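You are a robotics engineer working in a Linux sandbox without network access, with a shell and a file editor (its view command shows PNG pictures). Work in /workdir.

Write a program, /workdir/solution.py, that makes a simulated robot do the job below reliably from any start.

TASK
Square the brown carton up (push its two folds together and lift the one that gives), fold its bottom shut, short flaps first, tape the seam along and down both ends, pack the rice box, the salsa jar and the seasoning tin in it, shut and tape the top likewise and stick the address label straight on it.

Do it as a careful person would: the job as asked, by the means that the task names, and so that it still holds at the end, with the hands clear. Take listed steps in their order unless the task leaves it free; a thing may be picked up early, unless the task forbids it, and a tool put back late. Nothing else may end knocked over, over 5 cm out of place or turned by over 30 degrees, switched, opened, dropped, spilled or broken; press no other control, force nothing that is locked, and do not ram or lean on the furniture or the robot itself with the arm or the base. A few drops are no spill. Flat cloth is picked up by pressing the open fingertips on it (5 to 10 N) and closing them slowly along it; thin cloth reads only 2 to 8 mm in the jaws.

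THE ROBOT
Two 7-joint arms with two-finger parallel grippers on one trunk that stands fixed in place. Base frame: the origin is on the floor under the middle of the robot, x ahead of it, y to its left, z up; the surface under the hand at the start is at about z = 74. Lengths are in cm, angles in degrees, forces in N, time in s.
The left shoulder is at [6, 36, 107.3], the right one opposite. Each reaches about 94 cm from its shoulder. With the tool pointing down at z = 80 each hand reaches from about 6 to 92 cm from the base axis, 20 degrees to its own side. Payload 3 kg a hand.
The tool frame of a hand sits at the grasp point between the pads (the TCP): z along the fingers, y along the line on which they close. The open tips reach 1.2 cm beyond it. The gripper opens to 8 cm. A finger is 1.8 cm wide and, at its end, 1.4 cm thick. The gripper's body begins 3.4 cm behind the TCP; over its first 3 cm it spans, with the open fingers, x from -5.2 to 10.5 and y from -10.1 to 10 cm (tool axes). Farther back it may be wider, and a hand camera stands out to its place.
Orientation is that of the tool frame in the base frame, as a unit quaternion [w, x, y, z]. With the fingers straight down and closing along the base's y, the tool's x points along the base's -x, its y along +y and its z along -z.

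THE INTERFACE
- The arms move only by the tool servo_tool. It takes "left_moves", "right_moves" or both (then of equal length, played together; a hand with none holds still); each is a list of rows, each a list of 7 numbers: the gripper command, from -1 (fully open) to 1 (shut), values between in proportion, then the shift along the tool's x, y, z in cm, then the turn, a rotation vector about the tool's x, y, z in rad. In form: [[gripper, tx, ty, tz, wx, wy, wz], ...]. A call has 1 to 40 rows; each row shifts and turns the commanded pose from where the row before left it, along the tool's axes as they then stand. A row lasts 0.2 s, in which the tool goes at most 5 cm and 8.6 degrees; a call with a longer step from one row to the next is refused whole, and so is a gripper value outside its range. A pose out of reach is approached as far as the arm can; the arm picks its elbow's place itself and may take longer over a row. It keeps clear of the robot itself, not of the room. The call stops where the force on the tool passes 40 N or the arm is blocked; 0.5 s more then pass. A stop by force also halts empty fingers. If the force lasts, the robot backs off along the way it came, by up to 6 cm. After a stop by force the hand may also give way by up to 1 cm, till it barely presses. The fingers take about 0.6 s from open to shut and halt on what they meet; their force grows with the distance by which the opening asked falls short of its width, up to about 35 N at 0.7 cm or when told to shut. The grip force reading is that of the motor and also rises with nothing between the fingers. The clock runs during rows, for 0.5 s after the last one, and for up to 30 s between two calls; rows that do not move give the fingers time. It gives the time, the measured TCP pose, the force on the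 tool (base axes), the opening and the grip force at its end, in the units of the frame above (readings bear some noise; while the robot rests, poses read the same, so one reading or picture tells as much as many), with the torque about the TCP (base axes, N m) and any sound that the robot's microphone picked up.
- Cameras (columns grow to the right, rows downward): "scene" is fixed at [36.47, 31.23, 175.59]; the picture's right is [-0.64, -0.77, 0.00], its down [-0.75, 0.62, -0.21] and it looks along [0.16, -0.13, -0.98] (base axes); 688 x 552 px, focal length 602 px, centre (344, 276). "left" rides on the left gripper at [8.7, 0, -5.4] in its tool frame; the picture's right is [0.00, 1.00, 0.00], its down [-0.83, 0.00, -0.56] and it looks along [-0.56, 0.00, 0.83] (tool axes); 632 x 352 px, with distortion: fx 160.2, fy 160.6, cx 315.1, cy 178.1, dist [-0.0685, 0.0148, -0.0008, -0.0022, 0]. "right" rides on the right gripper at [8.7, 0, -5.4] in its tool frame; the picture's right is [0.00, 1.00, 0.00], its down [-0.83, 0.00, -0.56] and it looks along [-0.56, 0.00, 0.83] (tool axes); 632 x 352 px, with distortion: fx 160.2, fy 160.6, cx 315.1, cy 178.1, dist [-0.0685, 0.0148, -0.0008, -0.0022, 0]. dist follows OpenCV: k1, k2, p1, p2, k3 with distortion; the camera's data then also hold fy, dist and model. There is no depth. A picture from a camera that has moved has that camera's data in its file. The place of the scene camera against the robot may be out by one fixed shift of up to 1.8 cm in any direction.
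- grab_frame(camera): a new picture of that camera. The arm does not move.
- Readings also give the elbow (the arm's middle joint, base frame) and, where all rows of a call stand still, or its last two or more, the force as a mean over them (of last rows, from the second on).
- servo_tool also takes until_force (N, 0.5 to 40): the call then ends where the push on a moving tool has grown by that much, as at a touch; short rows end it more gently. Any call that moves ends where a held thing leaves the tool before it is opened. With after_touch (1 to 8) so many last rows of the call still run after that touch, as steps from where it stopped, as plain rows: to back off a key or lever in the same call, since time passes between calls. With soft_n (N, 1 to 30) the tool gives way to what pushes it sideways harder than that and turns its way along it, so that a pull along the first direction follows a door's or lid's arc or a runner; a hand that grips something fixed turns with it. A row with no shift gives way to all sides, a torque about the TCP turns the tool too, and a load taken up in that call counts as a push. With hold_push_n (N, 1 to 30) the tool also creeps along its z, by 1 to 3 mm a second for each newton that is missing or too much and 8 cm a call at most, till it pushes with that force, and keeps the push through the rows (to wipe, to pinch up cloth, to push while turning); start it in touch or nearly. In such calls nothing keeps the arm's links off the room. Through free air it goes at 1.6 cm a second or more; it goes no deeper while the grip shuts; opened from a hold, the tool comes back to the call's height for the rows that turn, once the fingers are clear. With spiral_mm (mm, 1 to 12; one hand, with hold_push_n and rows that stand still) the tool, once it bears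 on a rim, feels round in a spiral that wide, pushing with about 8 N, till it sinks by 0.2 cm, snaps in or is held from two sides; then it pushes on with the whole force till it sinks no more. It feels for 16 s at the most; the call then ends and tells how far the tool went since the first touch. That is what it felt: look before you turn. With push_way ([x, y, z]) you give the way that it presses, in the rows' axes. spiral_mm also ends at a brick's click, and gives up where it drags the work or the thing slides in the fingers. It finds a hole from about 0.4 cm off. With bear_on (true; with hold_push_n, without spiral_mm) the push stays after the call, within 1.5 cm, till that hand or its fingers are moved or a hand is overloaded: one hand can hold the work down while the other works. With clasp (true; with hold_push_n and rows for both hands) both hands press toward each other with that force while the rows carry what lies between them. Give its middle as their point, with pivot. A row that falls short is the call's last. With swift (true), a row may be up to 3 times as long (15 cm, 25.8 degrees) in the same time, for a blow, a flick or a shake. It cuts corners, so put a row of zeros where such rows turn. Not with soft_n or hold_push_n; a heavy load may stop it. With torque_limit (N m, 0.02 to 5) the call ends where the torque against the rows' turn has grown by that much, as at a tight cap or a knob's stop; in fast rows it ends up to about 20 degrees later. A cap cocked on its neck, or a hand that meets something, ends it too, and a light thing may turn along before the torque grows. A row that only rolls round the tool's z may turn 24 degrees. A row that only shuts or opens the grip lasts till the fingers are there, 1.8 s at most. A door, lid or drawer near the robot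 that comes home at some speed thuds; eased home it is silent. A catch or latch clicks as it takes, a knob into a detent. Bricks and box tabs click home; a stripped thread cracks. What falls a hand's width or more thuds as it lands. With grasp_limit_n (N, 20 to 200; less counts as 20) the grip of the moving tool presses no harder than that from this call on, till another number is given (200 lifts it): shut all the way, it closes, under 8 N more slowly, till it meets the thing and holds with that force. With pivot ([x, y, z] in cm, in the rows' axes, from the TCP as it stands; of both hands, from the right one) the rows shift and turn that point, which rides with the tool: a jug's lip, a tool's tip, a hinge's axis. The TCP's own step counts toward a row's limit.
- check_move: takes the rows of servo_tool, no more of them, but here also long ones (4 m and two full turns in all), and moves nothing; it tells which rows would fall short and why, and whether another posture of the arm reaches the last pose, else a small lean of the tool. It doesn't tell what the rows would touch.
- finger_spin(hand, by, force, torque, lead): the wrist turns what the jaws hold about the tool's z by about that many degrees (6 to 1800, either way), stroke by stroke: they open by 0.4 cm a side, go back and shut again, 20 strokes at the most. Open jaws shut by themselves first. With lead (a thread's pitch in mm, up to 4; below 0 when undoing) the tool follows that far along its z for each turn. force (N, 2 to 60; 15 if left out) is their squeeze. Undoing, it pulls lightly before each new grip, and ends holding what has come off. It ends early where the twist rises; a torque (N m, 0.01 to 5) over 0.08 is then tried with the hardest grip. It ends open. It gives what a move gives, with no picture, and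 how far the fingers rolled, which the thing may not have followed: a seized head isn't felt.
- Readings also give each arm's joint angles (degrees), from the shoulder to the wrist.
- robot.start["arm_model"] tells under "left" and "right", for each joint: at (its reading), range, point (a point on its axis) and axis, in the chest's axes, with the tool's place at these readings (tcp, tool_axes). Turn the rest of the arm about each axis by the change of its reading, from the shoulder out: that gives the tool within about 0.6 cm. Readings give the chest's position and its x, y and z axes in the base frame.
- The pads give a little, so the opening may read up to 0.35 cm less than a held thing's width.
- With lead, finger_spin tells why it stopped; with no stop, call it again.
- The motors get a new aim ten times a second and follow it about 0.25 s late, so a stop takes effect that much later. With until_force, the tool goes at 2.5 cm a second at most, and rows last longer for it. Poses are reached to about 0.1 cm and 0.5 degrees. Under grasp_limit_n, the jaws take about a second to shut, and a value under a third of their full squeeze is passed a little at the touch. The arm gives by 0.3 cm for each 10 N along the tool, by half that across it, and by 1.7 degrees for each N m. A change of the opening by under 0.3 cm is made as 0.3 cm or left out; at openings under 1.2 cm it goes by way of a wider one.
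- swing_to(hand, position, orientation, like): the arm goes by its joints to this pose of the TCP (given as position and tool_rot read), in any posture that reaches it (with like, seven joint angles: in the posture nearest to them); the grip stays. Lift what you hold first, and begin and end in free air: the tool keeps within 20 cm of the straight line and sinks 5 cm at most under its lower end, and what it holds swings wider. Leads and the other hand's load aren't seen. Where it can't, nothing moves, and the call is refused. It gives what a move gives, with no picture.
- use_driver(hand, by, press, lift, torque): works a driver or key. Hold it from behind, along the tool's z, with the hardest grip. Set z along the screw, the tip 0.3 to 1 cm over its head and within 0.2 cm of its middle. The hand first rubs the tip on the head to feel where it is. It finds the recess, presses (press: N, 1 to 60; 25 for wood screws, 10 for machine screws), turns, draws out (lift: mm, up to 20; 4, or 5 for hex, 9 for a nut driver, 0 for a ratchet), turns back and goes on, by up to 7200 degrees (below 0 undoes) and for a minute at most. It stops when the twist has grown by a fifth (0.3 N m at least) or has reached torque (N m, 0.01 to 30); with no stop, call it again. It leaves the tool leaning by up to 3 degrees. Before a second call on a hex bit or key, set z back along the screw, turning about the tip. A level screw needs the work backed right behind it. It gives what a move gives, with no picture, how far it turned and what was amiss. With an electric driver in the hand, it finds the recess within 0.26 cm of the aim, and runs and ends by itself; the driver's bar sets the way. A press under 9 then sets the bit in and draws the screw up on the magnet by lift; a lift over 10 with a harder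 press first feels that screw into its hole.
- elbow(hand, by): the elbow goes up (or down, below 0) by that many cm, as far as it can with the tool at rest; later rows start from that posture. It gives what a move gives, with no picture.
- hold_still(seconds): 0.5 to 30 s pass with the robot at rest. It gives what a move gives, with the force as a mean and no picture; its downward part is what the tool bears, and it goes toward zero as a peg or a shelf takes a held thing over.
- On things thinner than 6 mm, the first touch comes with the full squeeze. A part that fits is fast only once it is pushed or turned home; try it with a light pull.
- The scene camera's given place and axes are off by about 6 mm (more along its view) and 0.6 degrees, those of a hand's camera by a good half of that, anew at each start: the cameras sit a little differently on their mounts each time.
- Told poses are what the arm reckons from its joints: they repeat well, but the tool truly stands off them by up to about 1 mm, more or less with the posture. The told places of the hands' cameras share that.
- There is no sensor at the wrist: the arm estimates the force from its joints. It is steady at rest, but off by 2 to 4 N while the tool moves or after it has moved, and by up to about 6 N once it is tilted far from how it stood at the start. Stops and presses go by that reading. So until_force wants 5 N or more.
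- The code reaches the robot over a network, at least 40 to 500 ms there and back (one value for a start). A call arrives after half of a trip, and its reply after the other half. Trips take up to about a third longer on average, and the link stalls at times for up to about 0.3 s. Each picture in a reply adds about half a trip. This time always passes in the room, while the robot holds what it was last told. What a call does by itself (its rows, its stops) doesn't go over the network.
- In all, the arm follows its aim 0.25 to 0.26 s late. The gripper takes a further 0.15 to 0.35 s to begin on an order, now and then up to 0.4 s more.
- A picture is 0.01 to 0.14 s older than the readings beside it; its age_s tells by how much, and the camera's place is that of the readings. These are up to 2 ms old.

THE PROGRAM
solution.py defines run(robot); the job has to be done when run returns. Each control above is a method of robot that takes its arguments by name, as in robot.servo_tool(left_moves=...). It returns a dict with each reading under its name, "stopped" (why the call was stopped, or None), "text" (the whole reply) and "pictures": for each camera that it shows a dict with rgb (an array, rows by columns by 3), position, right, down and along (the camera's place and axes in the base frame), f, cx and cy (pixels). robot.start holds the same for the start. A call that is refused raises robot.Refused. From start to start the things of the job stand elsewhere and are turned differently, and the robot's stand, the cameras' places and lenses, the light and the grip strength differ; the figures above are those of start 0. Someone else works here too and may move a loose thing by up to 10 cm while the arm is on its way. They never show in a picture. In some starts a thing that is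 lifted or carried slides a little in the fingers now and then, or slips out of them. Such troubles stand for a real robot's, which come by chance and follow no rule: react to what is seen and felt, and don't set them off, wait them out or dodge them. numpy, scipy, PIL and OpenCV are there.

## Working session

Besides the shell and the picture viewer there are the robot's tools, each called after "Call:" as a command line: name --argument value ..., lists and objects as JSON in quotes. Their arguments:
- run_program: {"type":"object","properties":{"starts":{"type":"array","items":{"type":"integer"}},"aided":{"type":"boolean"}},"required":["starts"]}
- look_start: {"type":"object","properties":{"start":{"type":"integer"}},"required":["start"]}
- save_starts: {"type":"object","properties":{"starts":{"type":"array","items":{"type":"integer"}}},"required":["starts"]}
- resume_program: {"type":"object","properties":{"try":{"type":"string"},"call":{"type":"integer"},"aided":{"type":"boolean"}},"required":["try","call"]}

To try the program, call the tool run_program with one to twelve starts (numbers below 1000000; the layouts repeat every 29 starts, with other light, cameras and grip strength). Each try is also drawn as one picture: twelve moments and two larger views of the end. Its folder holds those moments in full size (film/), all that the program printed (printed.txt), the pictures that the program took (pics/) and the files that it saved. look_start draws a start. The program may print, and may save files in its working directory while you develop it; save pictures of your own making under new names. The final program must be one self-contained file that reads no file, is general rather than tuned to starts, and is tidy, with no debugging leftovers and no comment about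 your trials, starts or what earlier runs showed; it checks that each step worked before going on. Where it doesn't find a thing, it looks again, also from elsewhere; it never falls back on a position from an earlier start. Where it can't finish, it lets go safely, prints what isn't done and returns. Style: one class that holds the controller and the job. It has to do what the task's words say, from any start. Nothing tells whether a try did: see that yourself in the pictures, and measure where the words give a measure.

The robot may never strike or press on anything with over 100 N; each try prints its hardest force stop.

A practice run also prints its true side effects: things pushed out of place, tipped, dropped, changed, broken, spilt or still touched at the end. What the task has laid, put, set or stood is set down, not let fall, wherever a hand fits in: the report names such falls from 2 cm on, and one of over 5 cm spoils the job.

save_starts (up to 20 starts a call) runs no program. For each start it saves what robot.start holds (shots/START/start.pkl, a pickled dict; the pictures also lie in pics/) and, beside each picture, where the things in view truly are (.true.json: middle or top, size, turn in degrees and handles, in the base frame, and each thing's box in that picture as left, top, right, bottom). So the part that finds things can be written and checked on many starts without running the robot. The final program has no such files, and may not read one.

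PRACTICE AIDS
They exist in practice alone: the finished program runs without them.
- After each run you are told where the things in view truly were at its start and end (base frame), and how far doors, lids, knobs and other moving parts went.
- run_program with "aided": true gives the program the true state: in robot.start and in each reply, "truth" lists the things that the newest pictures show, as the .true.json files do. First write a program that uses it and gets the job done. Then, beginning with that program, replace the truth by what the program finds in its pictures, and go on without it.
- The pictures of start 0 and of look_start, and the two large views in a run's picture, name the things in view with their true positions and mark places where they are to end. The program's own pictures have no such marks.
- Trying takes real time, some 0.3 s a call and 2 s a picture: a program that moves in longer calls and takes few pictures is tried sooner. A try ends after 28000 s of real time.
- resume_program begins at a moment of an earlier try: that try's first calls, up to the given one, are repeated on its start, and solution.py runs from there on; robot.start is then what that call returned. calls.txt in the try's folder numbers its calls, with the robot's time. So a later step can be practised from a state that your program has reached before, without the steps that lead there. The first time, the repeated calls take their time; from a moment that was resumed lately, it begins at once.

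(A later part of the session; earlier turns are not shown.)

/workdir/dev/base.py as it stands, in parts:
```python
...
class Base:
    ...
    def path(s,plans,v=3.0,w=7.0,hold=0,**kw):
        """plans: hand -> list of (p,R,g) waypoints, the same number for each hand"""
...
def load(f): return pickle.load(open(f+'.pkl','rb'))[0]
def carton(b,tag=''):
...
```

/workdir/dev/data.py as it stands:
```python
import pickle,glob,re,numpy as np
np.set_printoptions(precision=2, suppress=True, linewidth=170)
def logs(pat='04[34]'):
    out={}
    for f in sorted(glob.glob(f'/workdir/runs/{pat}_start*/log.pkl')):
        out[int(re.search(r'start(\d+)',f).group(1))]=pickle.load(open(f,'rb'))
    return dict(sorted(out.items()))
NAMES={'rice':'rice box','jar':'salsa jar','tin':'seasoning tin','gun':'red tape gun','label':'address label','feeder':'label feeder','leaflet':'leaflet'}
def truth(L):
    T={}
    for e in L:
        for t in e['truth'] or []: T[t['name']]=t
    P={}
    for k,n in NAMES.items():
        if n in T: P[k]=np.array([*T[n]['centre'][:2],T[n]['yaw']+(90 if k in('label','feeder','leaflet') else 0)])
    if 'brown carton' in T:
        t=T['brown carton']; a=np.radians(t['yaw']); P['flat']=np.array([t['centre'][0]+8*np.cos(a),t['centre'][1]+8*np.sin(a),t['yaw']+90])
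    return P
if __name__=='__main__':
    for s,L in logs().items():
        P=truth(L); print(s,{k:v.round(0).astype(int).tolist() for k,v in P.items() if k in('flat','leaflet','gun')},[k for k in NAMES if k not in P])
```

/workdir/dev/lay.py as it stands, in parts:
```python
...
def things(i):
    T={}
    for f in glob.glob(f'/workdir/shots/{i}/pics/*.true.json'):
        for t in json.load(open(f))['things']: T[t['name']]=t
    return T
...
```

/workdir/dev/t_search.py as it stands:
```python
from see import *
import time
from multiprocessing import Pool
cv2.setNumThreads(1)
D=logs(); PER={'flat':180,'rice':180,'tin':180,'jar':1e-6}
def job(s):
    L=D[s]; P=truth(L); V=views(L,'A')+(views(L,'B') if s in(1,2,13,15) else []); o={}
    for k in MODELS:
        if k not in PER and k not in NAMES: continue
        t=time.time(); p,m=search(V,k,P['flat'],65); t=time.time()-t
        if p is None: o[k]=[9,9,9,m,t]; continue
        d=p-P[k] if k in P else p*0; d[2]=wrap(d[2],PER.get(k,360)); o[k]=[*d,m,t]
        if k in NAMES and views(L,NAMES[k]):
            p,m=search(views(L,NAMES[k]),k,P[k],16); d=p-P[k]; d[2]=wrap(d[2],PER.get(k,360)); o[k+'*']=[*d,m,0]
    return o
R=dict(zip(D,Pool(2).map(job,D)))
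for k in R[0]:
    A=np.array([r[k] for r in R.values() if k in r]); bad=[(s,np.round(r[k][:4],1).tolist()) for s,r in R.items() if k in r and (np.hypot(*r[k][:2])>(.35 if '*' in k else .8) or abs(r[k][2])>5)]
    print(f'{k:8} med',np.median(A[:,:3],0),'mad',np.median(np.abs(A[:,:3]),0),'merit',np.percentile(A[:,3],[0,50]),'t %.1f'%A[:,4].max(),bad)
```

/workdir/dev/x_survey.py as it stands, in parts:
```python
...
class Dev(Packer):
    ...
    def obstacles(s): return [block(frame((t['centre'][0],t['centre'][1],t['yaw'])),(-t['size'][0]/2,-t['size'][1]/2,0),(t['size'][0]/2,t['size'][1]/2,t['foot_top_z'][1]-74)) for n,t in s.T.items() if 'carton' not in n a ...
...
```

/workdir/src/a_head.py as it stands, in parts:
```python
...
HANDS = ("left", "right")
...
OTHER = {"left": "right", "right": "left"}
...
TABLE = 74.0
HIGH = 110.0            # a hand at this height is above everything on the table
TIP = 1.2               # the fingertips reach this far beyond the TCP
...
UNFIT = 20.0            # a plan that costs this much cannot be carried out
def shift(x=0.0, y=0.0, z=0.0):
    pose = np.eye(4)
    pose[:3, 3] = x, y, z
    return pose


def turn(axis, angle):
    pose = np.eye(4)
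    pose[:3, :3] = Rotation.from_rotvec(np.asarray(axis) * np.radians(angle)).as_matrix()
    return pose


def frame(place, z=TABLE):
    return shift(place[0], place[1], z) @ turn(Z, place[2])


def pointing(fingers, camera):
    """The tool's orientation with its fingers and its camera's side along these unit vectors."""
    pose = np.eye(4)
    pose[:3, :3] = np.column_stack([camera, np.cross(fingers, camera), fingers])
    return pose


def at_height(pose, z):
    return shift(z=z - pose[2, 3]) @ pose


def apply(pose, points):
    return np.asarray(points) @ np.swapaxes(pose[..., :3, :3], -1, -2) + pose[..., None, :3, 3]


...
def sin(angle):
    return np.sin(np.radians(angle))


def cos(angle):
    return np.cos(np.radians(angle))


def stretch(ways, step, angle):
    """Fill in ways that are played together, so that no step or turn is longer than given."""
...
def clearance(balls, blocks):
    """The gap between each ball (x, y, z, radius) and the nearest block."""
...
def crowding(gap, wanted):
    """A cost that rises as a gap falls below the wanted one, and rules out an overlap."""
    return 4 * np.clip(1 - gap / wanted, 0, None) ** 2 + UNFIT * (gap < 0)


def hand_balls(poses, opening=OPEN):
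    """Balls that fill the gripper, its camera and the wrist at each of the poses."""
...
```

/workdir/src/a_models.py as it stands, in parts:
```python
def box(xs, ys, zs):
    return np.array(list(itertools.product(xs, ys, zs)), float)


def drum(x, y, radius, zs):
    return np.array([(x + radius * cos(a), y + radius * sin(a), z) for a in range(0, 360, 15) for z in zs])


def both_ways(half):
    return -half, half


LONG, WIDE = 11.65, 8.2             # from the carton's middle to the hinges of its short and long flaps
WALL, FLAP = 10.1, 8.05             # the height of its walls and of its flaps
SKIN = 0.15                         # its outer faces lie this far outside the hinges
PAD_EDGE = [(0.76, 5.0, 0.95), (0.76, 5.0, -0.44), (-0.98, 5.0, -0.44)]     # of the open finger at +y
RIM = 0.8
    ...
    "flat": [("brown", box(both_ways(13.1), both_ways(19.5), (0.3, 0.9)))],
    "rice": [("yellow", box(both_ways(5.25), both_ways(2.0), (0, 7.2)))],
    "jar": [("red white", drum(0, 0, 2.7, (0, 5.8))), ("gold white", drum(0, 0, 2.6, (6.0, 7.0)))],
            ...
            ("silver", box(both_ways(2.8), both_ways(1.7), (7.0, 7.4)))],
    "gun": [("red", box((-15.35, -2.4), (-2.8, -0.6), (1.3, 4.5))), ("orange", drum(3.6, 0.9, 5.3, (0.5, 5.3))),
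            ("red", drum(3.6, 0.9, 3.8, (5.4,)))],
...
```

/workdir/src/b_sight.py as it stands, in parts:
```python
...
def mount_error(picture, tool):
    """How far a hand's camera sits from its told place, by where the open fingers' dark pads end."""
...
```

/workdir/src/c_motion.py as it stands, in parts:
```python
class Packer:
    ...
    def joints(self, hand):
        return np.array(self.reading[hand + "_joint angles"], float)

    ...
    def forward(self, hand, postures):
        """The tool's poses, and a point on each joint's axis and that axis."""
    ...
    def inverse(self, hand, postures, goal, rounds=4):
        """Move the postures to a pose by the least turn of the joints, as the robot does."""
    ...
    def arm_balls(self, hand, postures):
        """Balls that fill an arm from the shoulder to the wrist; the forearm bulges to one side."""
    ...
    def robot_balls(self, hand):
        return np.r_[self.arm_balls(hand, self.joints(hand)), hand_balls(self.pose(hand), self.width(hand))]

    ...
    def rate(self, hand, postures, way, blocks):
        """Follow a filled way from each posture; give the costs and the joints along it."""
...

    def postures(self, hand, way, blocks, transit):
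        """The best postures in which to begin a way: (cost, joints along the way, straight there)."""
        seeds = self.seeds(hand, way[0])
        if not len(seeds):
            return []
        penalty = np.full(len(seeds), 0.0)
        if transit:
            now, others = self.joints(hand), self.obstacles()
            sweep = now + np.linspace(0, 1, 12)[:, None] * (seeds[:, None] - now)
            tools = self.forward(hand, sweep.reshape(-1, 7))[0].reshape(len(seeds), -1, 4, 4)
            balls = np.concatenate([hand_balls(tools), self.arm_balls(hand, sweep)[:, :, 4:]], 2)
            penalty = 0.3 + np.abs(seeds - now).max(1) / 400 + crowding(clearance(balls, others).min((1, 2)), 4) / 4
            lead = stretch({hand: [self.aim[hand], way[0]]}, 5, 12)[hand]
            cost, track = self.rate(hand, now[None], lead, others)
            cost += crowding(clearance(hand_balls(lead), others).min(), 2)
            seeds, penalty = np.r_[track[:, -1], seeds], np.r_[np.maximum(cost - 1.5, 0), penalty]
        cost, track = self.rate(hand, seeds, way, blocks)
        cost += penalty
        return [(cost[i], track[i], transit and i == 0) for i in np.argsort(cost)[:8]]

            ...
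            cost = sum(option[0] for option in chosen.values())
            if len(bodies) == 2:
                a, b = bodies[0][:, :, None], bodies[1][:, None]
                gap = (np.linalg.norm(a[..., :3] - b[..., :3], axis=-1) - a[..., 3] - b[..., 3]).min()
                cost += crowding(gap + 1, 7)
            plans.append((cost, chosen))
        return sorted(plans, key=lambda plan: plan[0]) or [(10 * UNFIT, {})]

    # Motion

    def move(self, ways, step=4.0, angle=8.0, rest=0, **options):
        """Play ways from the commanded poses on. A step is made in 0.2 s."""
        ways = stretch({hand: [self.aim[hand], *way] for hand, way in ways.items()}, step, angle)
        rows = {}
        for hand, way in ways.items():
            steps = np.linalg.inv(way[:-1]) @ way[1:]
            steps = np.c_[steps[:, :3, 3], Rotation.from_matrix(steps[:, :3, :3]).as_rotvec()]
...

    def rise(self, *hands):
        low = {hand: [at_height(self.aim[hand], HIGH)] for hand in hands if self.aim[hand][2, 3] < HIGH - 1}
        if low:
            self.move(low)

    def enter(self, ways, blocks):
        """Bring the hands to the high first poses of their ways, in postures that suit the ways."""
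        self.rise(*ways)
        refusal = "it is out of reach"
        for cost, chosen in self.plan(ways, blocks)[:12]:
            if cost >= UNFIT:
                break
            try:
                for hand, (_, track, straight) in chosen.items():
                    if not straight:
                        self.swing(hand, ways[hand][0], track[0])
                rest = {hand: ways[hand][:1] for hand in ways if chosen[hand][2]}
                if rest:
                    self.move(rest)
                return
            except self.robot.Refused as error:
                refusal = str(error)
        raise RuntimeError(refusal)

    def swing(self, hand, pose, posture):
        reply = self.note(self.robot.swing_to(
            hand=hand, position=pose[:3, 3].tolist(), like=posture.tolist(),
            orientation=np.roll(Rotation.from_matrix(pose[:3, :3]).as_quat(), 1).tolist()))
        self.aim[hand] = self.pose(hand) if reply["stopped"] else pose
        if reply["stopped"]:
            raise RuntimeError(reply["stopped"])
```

View /tmp/m.png

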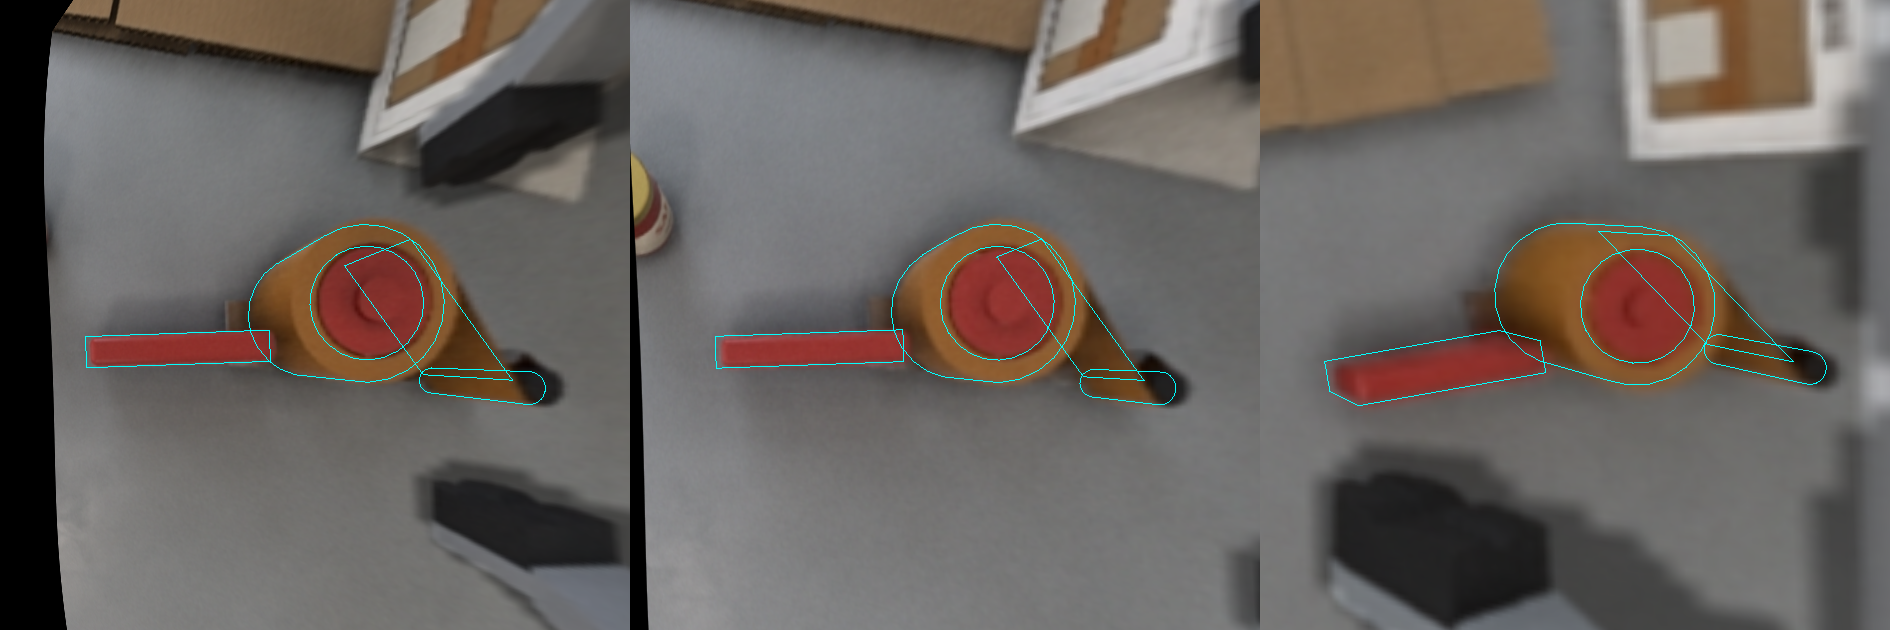

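```bash
cd /workdir
python - <<'E'
s=open('src/a_models.py').read()
a=s.index('    "gun": ['); b=s.index('    "label"')
s=s[:a]+'''    "gun": [("red", box((-15.2, -2.4), (-2.8, -0.6), (1.3, 4.5))),
            ("orange dark", np.r_[drum(14.2, -5.15, 1.1, (0.9, 5.7)), box((7.0,), (5.0,), (0.9, 5.7))]),
            ("orange", drum(3.6, 0.9, 5.3, (0.9, 5.7))), ("red", drum(3.6, 0.9, 3.8, (5.8,)))],
'''+s[b:]
s=s.replace('''LONG, WIDE =''','''def carton(hinge, short, long):
    """The standing carton, with its upper flaps folded in by these angles."""
    parts = [box(both_ways(LONG + SKIN), both_ways(WIDE + SKIN), (0, hinge + SKIN))]
    for side in (1, -1):
        parts.append(np.concatenate([box((side * (LONG - out * sin(short)),), both_ways(WIDE - 0.3),
                                         (hinge - 0.35 + out * cos(short),)) for out in (0, FLAP)]))
        parts.append(np.concatenate([box(both_ways(LONG - 0.2), (side * (WIDE - out * sin(long)),),
                                         (hinge + out * cos(long),)) for out in (0, FLAP)]))
    return [("brown", part) for part in parts]


LONG, WIDE =''')
s=s.replace('''WALL, FLAP = 10.1, 8.05             # the height of its walls and of its flaps
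''','''WALL, FLAP = 10.1, 8.05             # the height of its walls and of its flaps
UPTURNED, UPRIGHT = 18.2, 10.4      # the height of the upper hinges, upside down and the right way up
''')
s=s.replace('''    "rice": [''','''    "tall": [("brown", box(both_ways(13.1), both_ways(WIDE + SKIN), (0, 2 * (LONG + SKIN))))],
    "tube": carton(UPTURNED, 0, 0), "bottom folded": carton(UPTURNED, 90, 46),
    "bottom taped": carton(UPTURNED, 90, 90),
    "on its side": [("brown", box((-13.1, 5.3), both_ways(WIDE + SKIN), (0, 2 * (LONG + SKIN))))],
    "open": carton(UPRIGHT, 0, 0), "spread": carton(UPRIGHT, -41, -19),
    "top folded": carton(UPRIGHT, 60, 46), "top taped": carton(UPRIGHT, 90, 90),
    "rice": [''')
open('src/a_models.py','w').write(s)
E
cat > src/b_ways.py <<'E'


# The hands' ways in the carton's frame: x runs along the seam, away from the robot, and z up from the table.
# A script is a list of moves; each is the length of its steps and a list of (left, right) poses, in which
# None holds a hand still.

def touching(point, orientation, part=(0, 0, TIP)):
    """The pose in which a part of the tool, given in its own axes, is at a point."""
    return shift(*point) @ orientation @ shift(*np.negative(part))


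def opposite(pose):
    return pose, turn(Z, 180) @ pose


def only(hand, poses):
    return [(pose, None) if hand == "left" else (None, pose) for pose in poses]


def raised(pair, height):
    return [shift(z=height) @ pose for pose in pair]


def ways_of(script, pose=np.eye(4)):
    return {hand: [pose @ each for each in itertools.accumulate(way, lambda a, b: a if b is None else b)]
            for hand, way in zip(HANDS, zip(*(pair for _, pairs in script for pair in pairs)))}


def sliding(start, end, far_hand, lift):
    """Clasp the flat carton by the ends of its flaps, and take it from one place to another."""
    def ends(place, gap, height):
        pair = [frame(place, height) @ touching((side * (13.1 + gap), 0, 0.15), pointing(-Z, -X), (side * 0.9, 0, TIP))
                for side in (1, -1)]
        return pair if far_hand == "left" else pair[::-1]

    return [(3, [ends(start, 1, 12), ends(start, 1, 2)]), (1, [ends(start, 1, 0)]), (0.4, [ends(start, -0.55, 0)]),
            (1.5, [ends(start + share * (end - start), -0.55, lift) for share in np.linspace(0, 1, 13)]),
            (1, [ends(end, -0.55, 0)]), (0.6, [ends(end, 1, 0)]), (3, [ends(end, 1, 12)])]


def squaring(lean):
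    """Push the folds together and lift the right one; bend the walls past square, so that they spring back to it."""
    def folds(opened, push=0.0, tipped=None, right_tilt=None):
        if tipped is None:
            tipped = np.interp(opened, (10, 30, 50, 90, 130, 160), (0, 6, 20, 37, 55, 68))
        lifted = opened - tipped
        left_tilt = 45 if right_tilt else np.interp(lifted, (10, 24, 30, 80), (-lean, 0, 0, 45))
        corner = np.array([0, 8 if right_tilt else np.interp(opened, (50, 125), (-3.5, 8)), 0.35])
        right_tilt = right_tilt or np.interp(lifted, (3, 12), (-lean, 0)) + np.interp(tipped, (20, 70), (0, 45))
        out = np.interp(opened, (2, 60), (0, 0.3)) - push
        return (touching(corner + (0, 23 * cos(tipped) + out, 23 * sin(tipped)), turn(X, -left_tilt) @ pointing(-Z, Y),
                         (-0.9, 0, np.interp(tipped, (0, 10), (1.0, 0.4)))),
                touching(corner + (0, -16 * cos(lifted) - out, 16 * sin(lifted)),
                         turn(X, right_tilt) @ pointing(-Z, -Y), (-0.9, 0, np.interp(lifted, (2, 6), (0.45, 0.45)))))

    opening = [folds(angle, np.interp(angle, (6, 12, 20, 30, 50), (1.05, 0.7, 0.4, 0.25, 0)))
               for angle in (4, 6, 9, 12, 16, *range(20, 131, 5), 133)]
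    back = [folds(angle, 0, np.interp(angle, (95, 133), (60, 56.3)), 45) for angle in range(125, 99, -5)]
    back += [folds(angle, 0, tipped, tilt)
             for angle, tipped, tilt in ((97, 65, 42), (95, 72, 38), (93, 80, 35), (92, 86, 34))]
    left, right = back[-1]
    return [(3, [raised(folds(2, -1), 12), raised(folds(2, -1), 2)]), (1, [folds(2, -1)]), (0.5, [folds(2, 1.05)]),
            (1, opening[:12]), (1, opening[12:]), (1, back), (0.5, [(shift(y=6) @ left, shift(y=-2) @ right)]),
            (3, [(shift(0, 9, 3) @ left, shift(0, -3, 14) @ right)])]


def turning(start, end, quarter, lift=1.5):
    """Clasp the long walls and roll the carton on by a quarter turn: 1 upturns it, 2 and 3 set it upright."""
    (along, up), hands_roll, squeeze = {1: ((-6, -2), -90, 0.6), 2: ((5.5, -1.5), -20, 0.6),
                                        3: ((5.5, WALL / 2 + 3), -90, 1.1)}[quarter]
    corners = box(both_ways(LONG + 0.2), (0,), (-13.1 if quarter == 1 else -WALL / 2 - 0.25, 13.1))

    def clasp(share, gap, height=0):
        roll = turn(Y, 90 * (quarter + share))
        body = frame(start + share * (end - start), height - apply(roll, corners)[:, 2].min())
        return [body @ shift(*apply(roll, [(along, side * (WIDE + SKIN + gap + TIP), up)])[0])
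                @ turn(Y, hands_roll + 90 * share) @ pointing(-side * Y, Z) for side in (1, -1)]

    return [(3, [clasp(0, 5, 8), clasp(0, 4)]), (1.5, [clasp(0, 1)]), (0.5, [clasp(0, -squeeze)]),
            (1, [clasp(0, -squeeze, lift)]), (2, [clasp(share, -squeeze, lift) for share in np.linspace(0, 1, 13)]),
            (0.7, [clasp(1, -squeeze)]), (1, [clasp(1, 1), clasp(1, 3.5)]), (3, [clasp(1, 5, 8)])]


def short_flaps(hinge, inward, up, aside=0, yaw=0):
    """The inner fingers at the short flaps, so far inward of their hinges and above them."""
    return opposite(touching((LONG - inward, aside, hinge - 0.35 + up), turn(Z, yaw) @ pointing(-Z, Y), (0, -5.4, TIP)))


def long_flaps(hinge, inward, up):
    return opposite(touching((0, WIDE - inward, hinge + up), turn(X, -20) @ pointing(-Z, Y), (-0.9, 0, TIP)))


def round_the_corners(hinge):
    return opposite(shift(14, 14, hinge + 13) @ pointing(-Z, Y))


def folding_bottom():
    """Fold the short flaps far in, so that they spring back level, and then the long ones."""
    def short(*points):
        return [short_flaps(UPTURNED, *point, yaw=-10) for point in points]

    def long(*points):
        return [long_flaps(UPTURNED, *point) for point in points]

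    return [(3, short((-2, 14), (-1.5, 7))), (1.5, short((0, 7), (1.2, 6.6), (2.6, 5.2), (3.6, 3), (3.8, 0))),
            (1.5, short((3.8, -2), (3.4, -3.7), (2.7, -3.8))), (2.5, short((3.6, -3.5), (3.8, 0), (3, 4), (0, 12))),
            (3, [round_the_corners(UPTURNED), *long((-5, 12), (-1.5, 7))]),
            (1.5, long((0, 7), (1.2, 6.6), (2.6, 5.7), (3.6, 4.5), (4.3, 2.5), (4.5, 0.3))),
            (3, long((4, 4), (-1, 9), (-8, 12)))]


def spreading():
    """Bend the top flaps outward, to make room for the hands."""
    return [(3, [short_flaps(UPRIGHT, 2.8, up) for up in (16, 6.2)]),
            (1.5, [short_flaps(UPRIGHT, 1.4 - 6.3 * sin(a), 6.3 * cos(a) + 0.2 * sin(a)) for a in np.linspace(0, 85, 7)]),
            (2.5, [short_flaps(UPRIGHT, -2, 6), short_flaps(UPRIGHT, -1, 12)]),
            (3, [round_the_corners(UPRIGHT), long_flaps(UPRIGHT, 3.6, 12), long_flaps(UPRIGHT, 3.6, 6)]),
            (1.5, [long_flaps(UPRIGHT, 1.9 - 6 * sin(a), 6 * cos(a) + 0.6) for a in np.linspace(0, 45, 5)]),
            (3, [long_flaps(UPRIGHT, 2, 8), long_flaps(UPRIGHT, 0, 14)])]


def folding_top():
    """Fold the short flaps; the left hand holds both down while the right hand shuts its long flap on them."""
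    def short(*points):
        return [(short_flaps(UPRIGHT, inward + 9.4, *rest)[0], short_flaps(UPRIGHT, inward, *rest)[1])
                for inward, *rest in points]

    def long(hand, *points):
        return only(hand, [long_flaps(UPRIGHT, *point)[HANDS.index(hand)] for point in points])

    def one(hand, *points):
        return only(hand, [pair[HANDS.index(hand)] for pair in short(*points)])

    arc = (-2.5, 6.6), (0, 7), (1.2, 6.6), (2.6, 5.7), (3.4, 4.5), (4, 2.5), (4.2, 0.3)
    return [(3, short((-7.5, 16), (-7, 4.8))),
            (1.5, short((-5, 5), (-2.5, 6.3), (0, 6.8, 0.5), (1.2, 6.6, 1.5), (2.6, 5.7, 2.7), (4, 4, 3.5),
                        (5, 2.4, 4.5), (5.2, 0.6, 4.5))),
            (1.5, one("right", (5.2, -0.2, 4.5)) + one("left", (7.65, 0.6, 4.5), (7.65, 0.1, 4.5))),
            (3, one("right", (4, 3, 4.5), (2, 11, 4.5)) + only("right", round_the_corners(UPRIGHT)[1:])
             + long("right", (-5.5, 11), (-4.3, 6.3))),
            (1.5, long("right", *arc)),
            (3, one("left", (7.65, 11, 4.5)) + long("left", (-5.5, 11), (-4.3, 6.3))), (1.5, long("left", *arc)),
            (3, [long_flaps(UPRIGHT, *point) for point in ((4, 4), (-1, 9), (-8, 14))])]


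GUN_GRIP = shift(-4, -1.7, 2.6) @ pointing(-Z, -X)      # the hand on the gun's handle, in the gun's frame
ROLLER = shift(14.2, -5.15, 2.6)


def rolling(hinge, along, up, tilt):
    """The right hand, with the gun's roller at a point and its handle raised by the tilt."""
    return shift(along, 0, hinge + up) @ turn(Y, tilt) @ turn(X, 90) @ np.linalg.inv(ROLLER) @ GUN_GRIP


def pressing(hinge, along, up, tilt):
    """The left hand, with one finger on each long flap."""
    return touching((along, 0, hinge + up), turn(Y, -tilt) @ pointing(-Z, -X), (0.9 * np.sign(tilt), 0, TIP))


def taping(hinge):
    """Roll the tape up the far wall, along the seam and down the near wall, and draw the gun off to cut it."""
    def gun(*points):
        return only("right", [rolling(hinge, *point) for point in points])

    def holder(*points):
        return only("left", [pressing(hinge, *point) for point in points])

    aside = [(shift(-3, 22, 12) @ pressing(hinge, -8.5, 4, 40), None)]
    return [(3, [(pressing(hinge, -8.5, 12, 40), rolling(hinge, 15, 10, 90))] + holder((-8.5, 7, 40))),
            (1.5, holder((-8.5, 1, 40))), (0.4, holder((-8.5, -0.35, 40))),
            (3, gun((14.5, -5, 90))), (0.5, gun((12.3, -5, 90))), (1, gun((12.3, -0.3, 90))),
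            (0.5, gun((12.1, 0.5, 90), (11.5, 0.95, 90), (10.5, 1, 90))), (1, gun((-3, 1, 90))),
            (3, holder((-8.5, 3, 40)) + aside), (1, gun((-4, 1, 75), (-5, 1, 60), (-6, 0.9, 45), (-7, 0.85, 32))),
            (3, [(shift(y=12) @ pressing(hinge, 7, 10, 0), None)] + holder((7, 10, 0), (7, 1.5, 0))),
            (0.3, holder((7, -0.3, 0))), (1, gun((-11.5, 0.85, 32))),
            (0.5, gun((-12.6, 0.85, 32), (-13.2, 0.2, 32), (-13.2, -1, 32), (-12.6, -1.3, 32))),
            (1, gun((-12.6, -7, 32))), (1, gun((-15, -7, 34), (-23, -7, 60))),
            (3, [(shift(y=10) @ pressing(hinge, 7, 14, 0), rolling(hinge, -23, 8, 60))])]
E
python - <<'E'
import re
s=open('/workdir/src/c_motion.py').read()
a=s.index('    def postures('); b=s.index('    # Motion')
s=s[:a]+'''    def gate(self, hand, pose):
        """The pose above all things from which a hand comes to a pose, drawn in if that is too far out."""
        pose = at_height(pose, max(HIGH, pose[2, 3]))
        out = pose[:3, 3] - 27 * pose[:3, 2] - self.arms[hand]["points"][1]
        spare = np.sqrt(max(66 ** 2 - out[2] ** 2, 0)) / np.hypot(*out[:2])
        return shift(*out[:2] * min(spare - 1, 0)) @ pose

    def postures(self, hand, way, blocks, transit):
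        """The best postures in which to begin a way: (cost, joints along the way, straight there)."""
        seeds = self.seeds(hand, way[0])
        if not len(seeds):
            return []
        penalty = np.zeros(len(seeds))
        if transit:
            here, others = self.gate(hand, self.aim[hand]), self.obstacles()
            now = self.inverse(hand, self.joints(hand)[None], here, 8)[0]
            sweep = now + np.linspace(0, 1, 12)[:, None] * (seeds[:, None] - now)
            tools = self.forward(hand, sweep.reshape(-1, 7))[0].reshape(len(seeds), -1, 4, 4)
            balls = np.concatenate([hand_balls(tools), self.arm_balls(hand, sweep)[:, :, 4:]], 2)
            penalty = 0.5 + np.abs(seeds - now).max(1) / 400 + crowding(clearance(balls, others).min((1, 2)), 4) / 4
            lead = stretch({hand: [here, way[0]]}, 5, 12)[hand]
            cost, track = self.rate(hand, now, lead, others)
            cost += crowding(clearance(hand_balls(lead), others).min(), 1)
            seeds, penalty = np.r_[track[:, -1], seeds], np.r_[np.maximum(cost - 2.5, 0), penalty]
        cost, track = self.rate(hand, seeds, way, blocks)
        cost += penalty
        return [(cost[i], track[i], transit and i == 0) for i in np.argsort(cost)[:8]]

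    def plan(self, ways, blocks, transit=True):
        """Choose the arms' postures for ways played together: [(cost, {hand: option})], best first."""
        ways = stretch({hand: [self.gate(hand, way[0]), *way] for hand, way in ways.items()}, 6, 14)
        options = {hand: self.postures(hand, way, blocks, transit) for hand, way in ways.items()}
        balls = {hand: [self.arm_balls(hand, track)[:, 2:] for _, track, _ in options[hand]] for hand in ways}
        plans = []
        for choice in itertools.product(*(range(len(options[hand])) for hand in ways)):
            chosen = {hand: options[hand][i] for hand, i in zip(ways, choice)}
            bodies = [balls[hand][i] for hand, i in zip(ways, choice)]
            if len(bodies) == 1 and transit:
                bodies.append(self.robot_balls(OTHER[next(iter(ways))])[None])
            cost = sum(option[0] for option in chosen.values())
            if len(bodies) == 2:
                a, b = bodies[0][:, :, None], bodies[1][:, None]
                gap = (np.linalg.norm(a[..., :3] - b[..., :3], axis=-1) - a[..., 3] - b[..., 3]).min()
                cost += crowding(gap + 1, 7)
            plans.append((cost, chosen))
        return sorted(plans, key=lambda plan: plan[0]) or [(10 * UNFIT, {})]

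'''+s[b:]
a=s.index('    def rise('); b=s.index('    def swing(')
s=s[:a]+'''    def rise(self, *hands):
        low = {hand: [self.gate(hand, self.aim[hand])] for hand in hands if self.aim[hand][2, 3] < HIGH - 0.5}
        if low:
            self.move(low)

    def enter(self, ways, blocks):
        """Bring the hands high above the beginnings of their ways, in postures that suit the ways."""
        self.rise(*ways)
        refusal = "it is out of reach"
        gates = {hand: self.gate(hand, way[0]) for hand, way in ways.items()}
        for cost, chosen in self.plan(ways, blocks)[:12]:
            if cost >= UNFIT:
                break
            try:
                for hand, (_, track, straight) in chosen.items():
                    if not straight:
                        self.swing(hand, gates[hand], track[0])
                self.move({hand: [gates[hand]] for hand in ways})
                return
            except self.robot.Refused as error:
                refusal = str(error)
        raise RuntimeError(refusal)

'''+s[b:]
open('/workdir/src/c_motion.py','w').write(s)
s=open('/workdir/src/a_head.py').read().replace('HIGH = 110.0','HIGH = 112.0'); open('/workdir/src/a_head.py','w').write(s)
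E
cat > dev/off.py <<'E'
import sys,glob; sys.path.insert(0,'/workdir/dev')
from data import *
exec(''.join(open(f).read() for f in sorted(glob.glob('/workdir/src/*.py'))))
from lay import things
class R: 
    class Refused(Exception): pass
    def __init__(s,i): s.start=pickle.load(open(f'/workdir/shots/{i}/start.pkl','rb'))
def layouts():
    D=logs(); out={}
    for i in range(29):
        T=things(i); P=truth([dict(truth=list(T.values()))]+D.get(i,[]))
        t=T['brown carton inside top']; P.setdefault('flat',np.array([*(t['centre'][:2]+apply(turn(Z,t['yaw']+90),[(4.5,-8,0)])[0,:2]),t['yaw']+90]))
        P.setdefault('leaflet',np.array([P['flat'][0]+(41.4 if P['flat'][2]==0 else 34),P['flat'][1],0]) if i!=15 else np.array([83,-56,-38.]))
        out[i]=P
    return out
E
cat > /tmp/map.py <<'E'
import sys; sys.path.insert(0,'/workdir/dev')
from off import *
from multiprocessing import Pool
class P(Packer):
    def prepare(s): pass
s=P(R(0)); z=np.zeros(3)
S={'sq':squaring(0),'t1':turning(z,z,1),'t2':turning(z,z,2),'t3':turning(z,z,3),'fb':folding_bottom(),'tb':taping(UPTURNED),'sp':spreading(),'ft':folding_top(),'tt':taping(UPRIGHT)}
def job(p): return p,[s.plan(ways_of(v,frame(p)),[],False)[0][0] for v in S.values()]
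print(list(S))
for p,c in Pool(2).map(job,[(x,y,0) for y in(0,10,20) for x in(42,48,56,64,72)]+[(56,10,a) for a in(-25,-12,12,25)]+[(56,-15,-25),(62,-29,-26)]): print(p,np.round(c,1))
E
time OMP_NUM_THREADS=1 python /tmp/map.py
```

```text
['sq', 't1', 't2', 't3', 'fb', 'tb', 'sp', 'ft', 'tt']
(42, 0, 0) [ 0.   0.   0.7  1.8  0.2 66.9  1.4  0.5 84.7]
(48, 0, 0) [ 0.   0.   0.   0.   0.4 24.7  1.5  0.5 29.7]
(56, 0, 0) [ 0.   0.   0.5  0.  26.3  0.6 26.5  0.9  0.7]
(64, 0, 0) [ 0.1  0.1  2.   0.2 65.8  0.4 63.3 38.9  0.6]
(72, 0, 0) [ 0.2  0.4  5.1  0.4 69.  77.  64.8 61.6 59.2]
(42, 10, 0) [ 0.2  0.   0.1  0.5  0.4 64.6  0.4  0.2 75.1]
(48, 10, 0) [ 0.   0.   0.   0.   0.7 28.3  1.6  0.8 51.4]
(56, 10, 0) [ 0.1  0.   0.4  0.1  1.5  0.7 26.7  1.2  1. ]
(64, 10, 0) [ 0.1  0.1  1.9  0.2 44.6 28.9 34.5  2.1 25.9]
(72, 10, 0) [  0.3   0.5   5.3   0.5 110.  204.5  63.4  60.4 201.2]
(42, 20, 0) [ 0.1  0.   0.   0.   0.8 80.7  0.2  1.  95.6]
(48, 20, 0) [ 0.1  0.   0.   0.1  1.2 39.7  2.8  1.3 51.2]
(56, 20, 0) [ 0.1  0.1  0.2  0.1 24.4  0.7  3.6 24.4  1. ]
(64, 20, 0) [ 0.3  0.3  2.   0.3 73.9 30.3 49.6 25.3 30. ]
(72, 20, 0) [ 24.9   0.9  26.7   1.   78.9 212.5  65.4  56.8  41.1]
(56, 10, -25) [ 0.2  0.2  1.   0.3 28.3 59.7 32.3 28.7 60.2]
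(56, 10, -12) [ 0.1  0.1  0.5  0.1 28.   2.8 30.9 26.6  3.2]
(56, 10, 12) [0.1 0.1 1.1 0.1 0.3 1.5 2.7 0.3 3.5]
(56, 10, 25) [ 0.1  0.2  2.6  0.7  0.  29.   0.3  0.1 37.5]
(56, -15, -25) [  0.1   0.3   3.2   0.9 113.   24.9  67.7  68.9  24.9]
(62, -29, -26) [51.2 32.4 70.8 31.  91.4 37.5 81.1 73.8 35.8]
real	0m23.269s
user	0m40.016s
sys	0m0.121s
```

```bash
cd /workdir; ls; ls src dev runs | head -120; wc -l src/*.py
```

```text
dev
pics
runs
shots
solution.py
src
start0
dev:
__pycache__
base.py
build.py
data.py
ex.py
f1.py
iktest.py
kin.py
lay.py
mont.py
off.py
plan.py
see.py
t_search.py
x_survey.py

runs:
003_start0
004_start0
005_start28
006_start28
007_start28
008_start28
009_start28
010_start28
011_start28
012_start28
013_start28
014_start28
015_start28
016_start28
017_start28
018_start28
019_start28
020_start28
021_start28
022_start28
023_start28
024_start28
025_start28
026_start28
027_start28
028_start28
029_start28
030_start28
031_start28
032_start28
033_start28
034_start28
035_start28
036_start28
037_start28
038_start28
039_start28
040_start28
041_start28
042_start25
043_start1
043_start13
043_start15
043_start2
044_start0
044_start10
044_start12
044_start14
044_start28
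044_start3
044_start4
044_start5
044_start6
044_start7
044_start8
044_start9

src:
a_head.py
a_models.py
b_sight.py
b_ways.py
c_motion.py
  118 src/a_head.py
   63 src/a_models.py
  192 src/b_sight.py
  178 src/b_ways.py
  238 src/c_motion.py
  789 total
```

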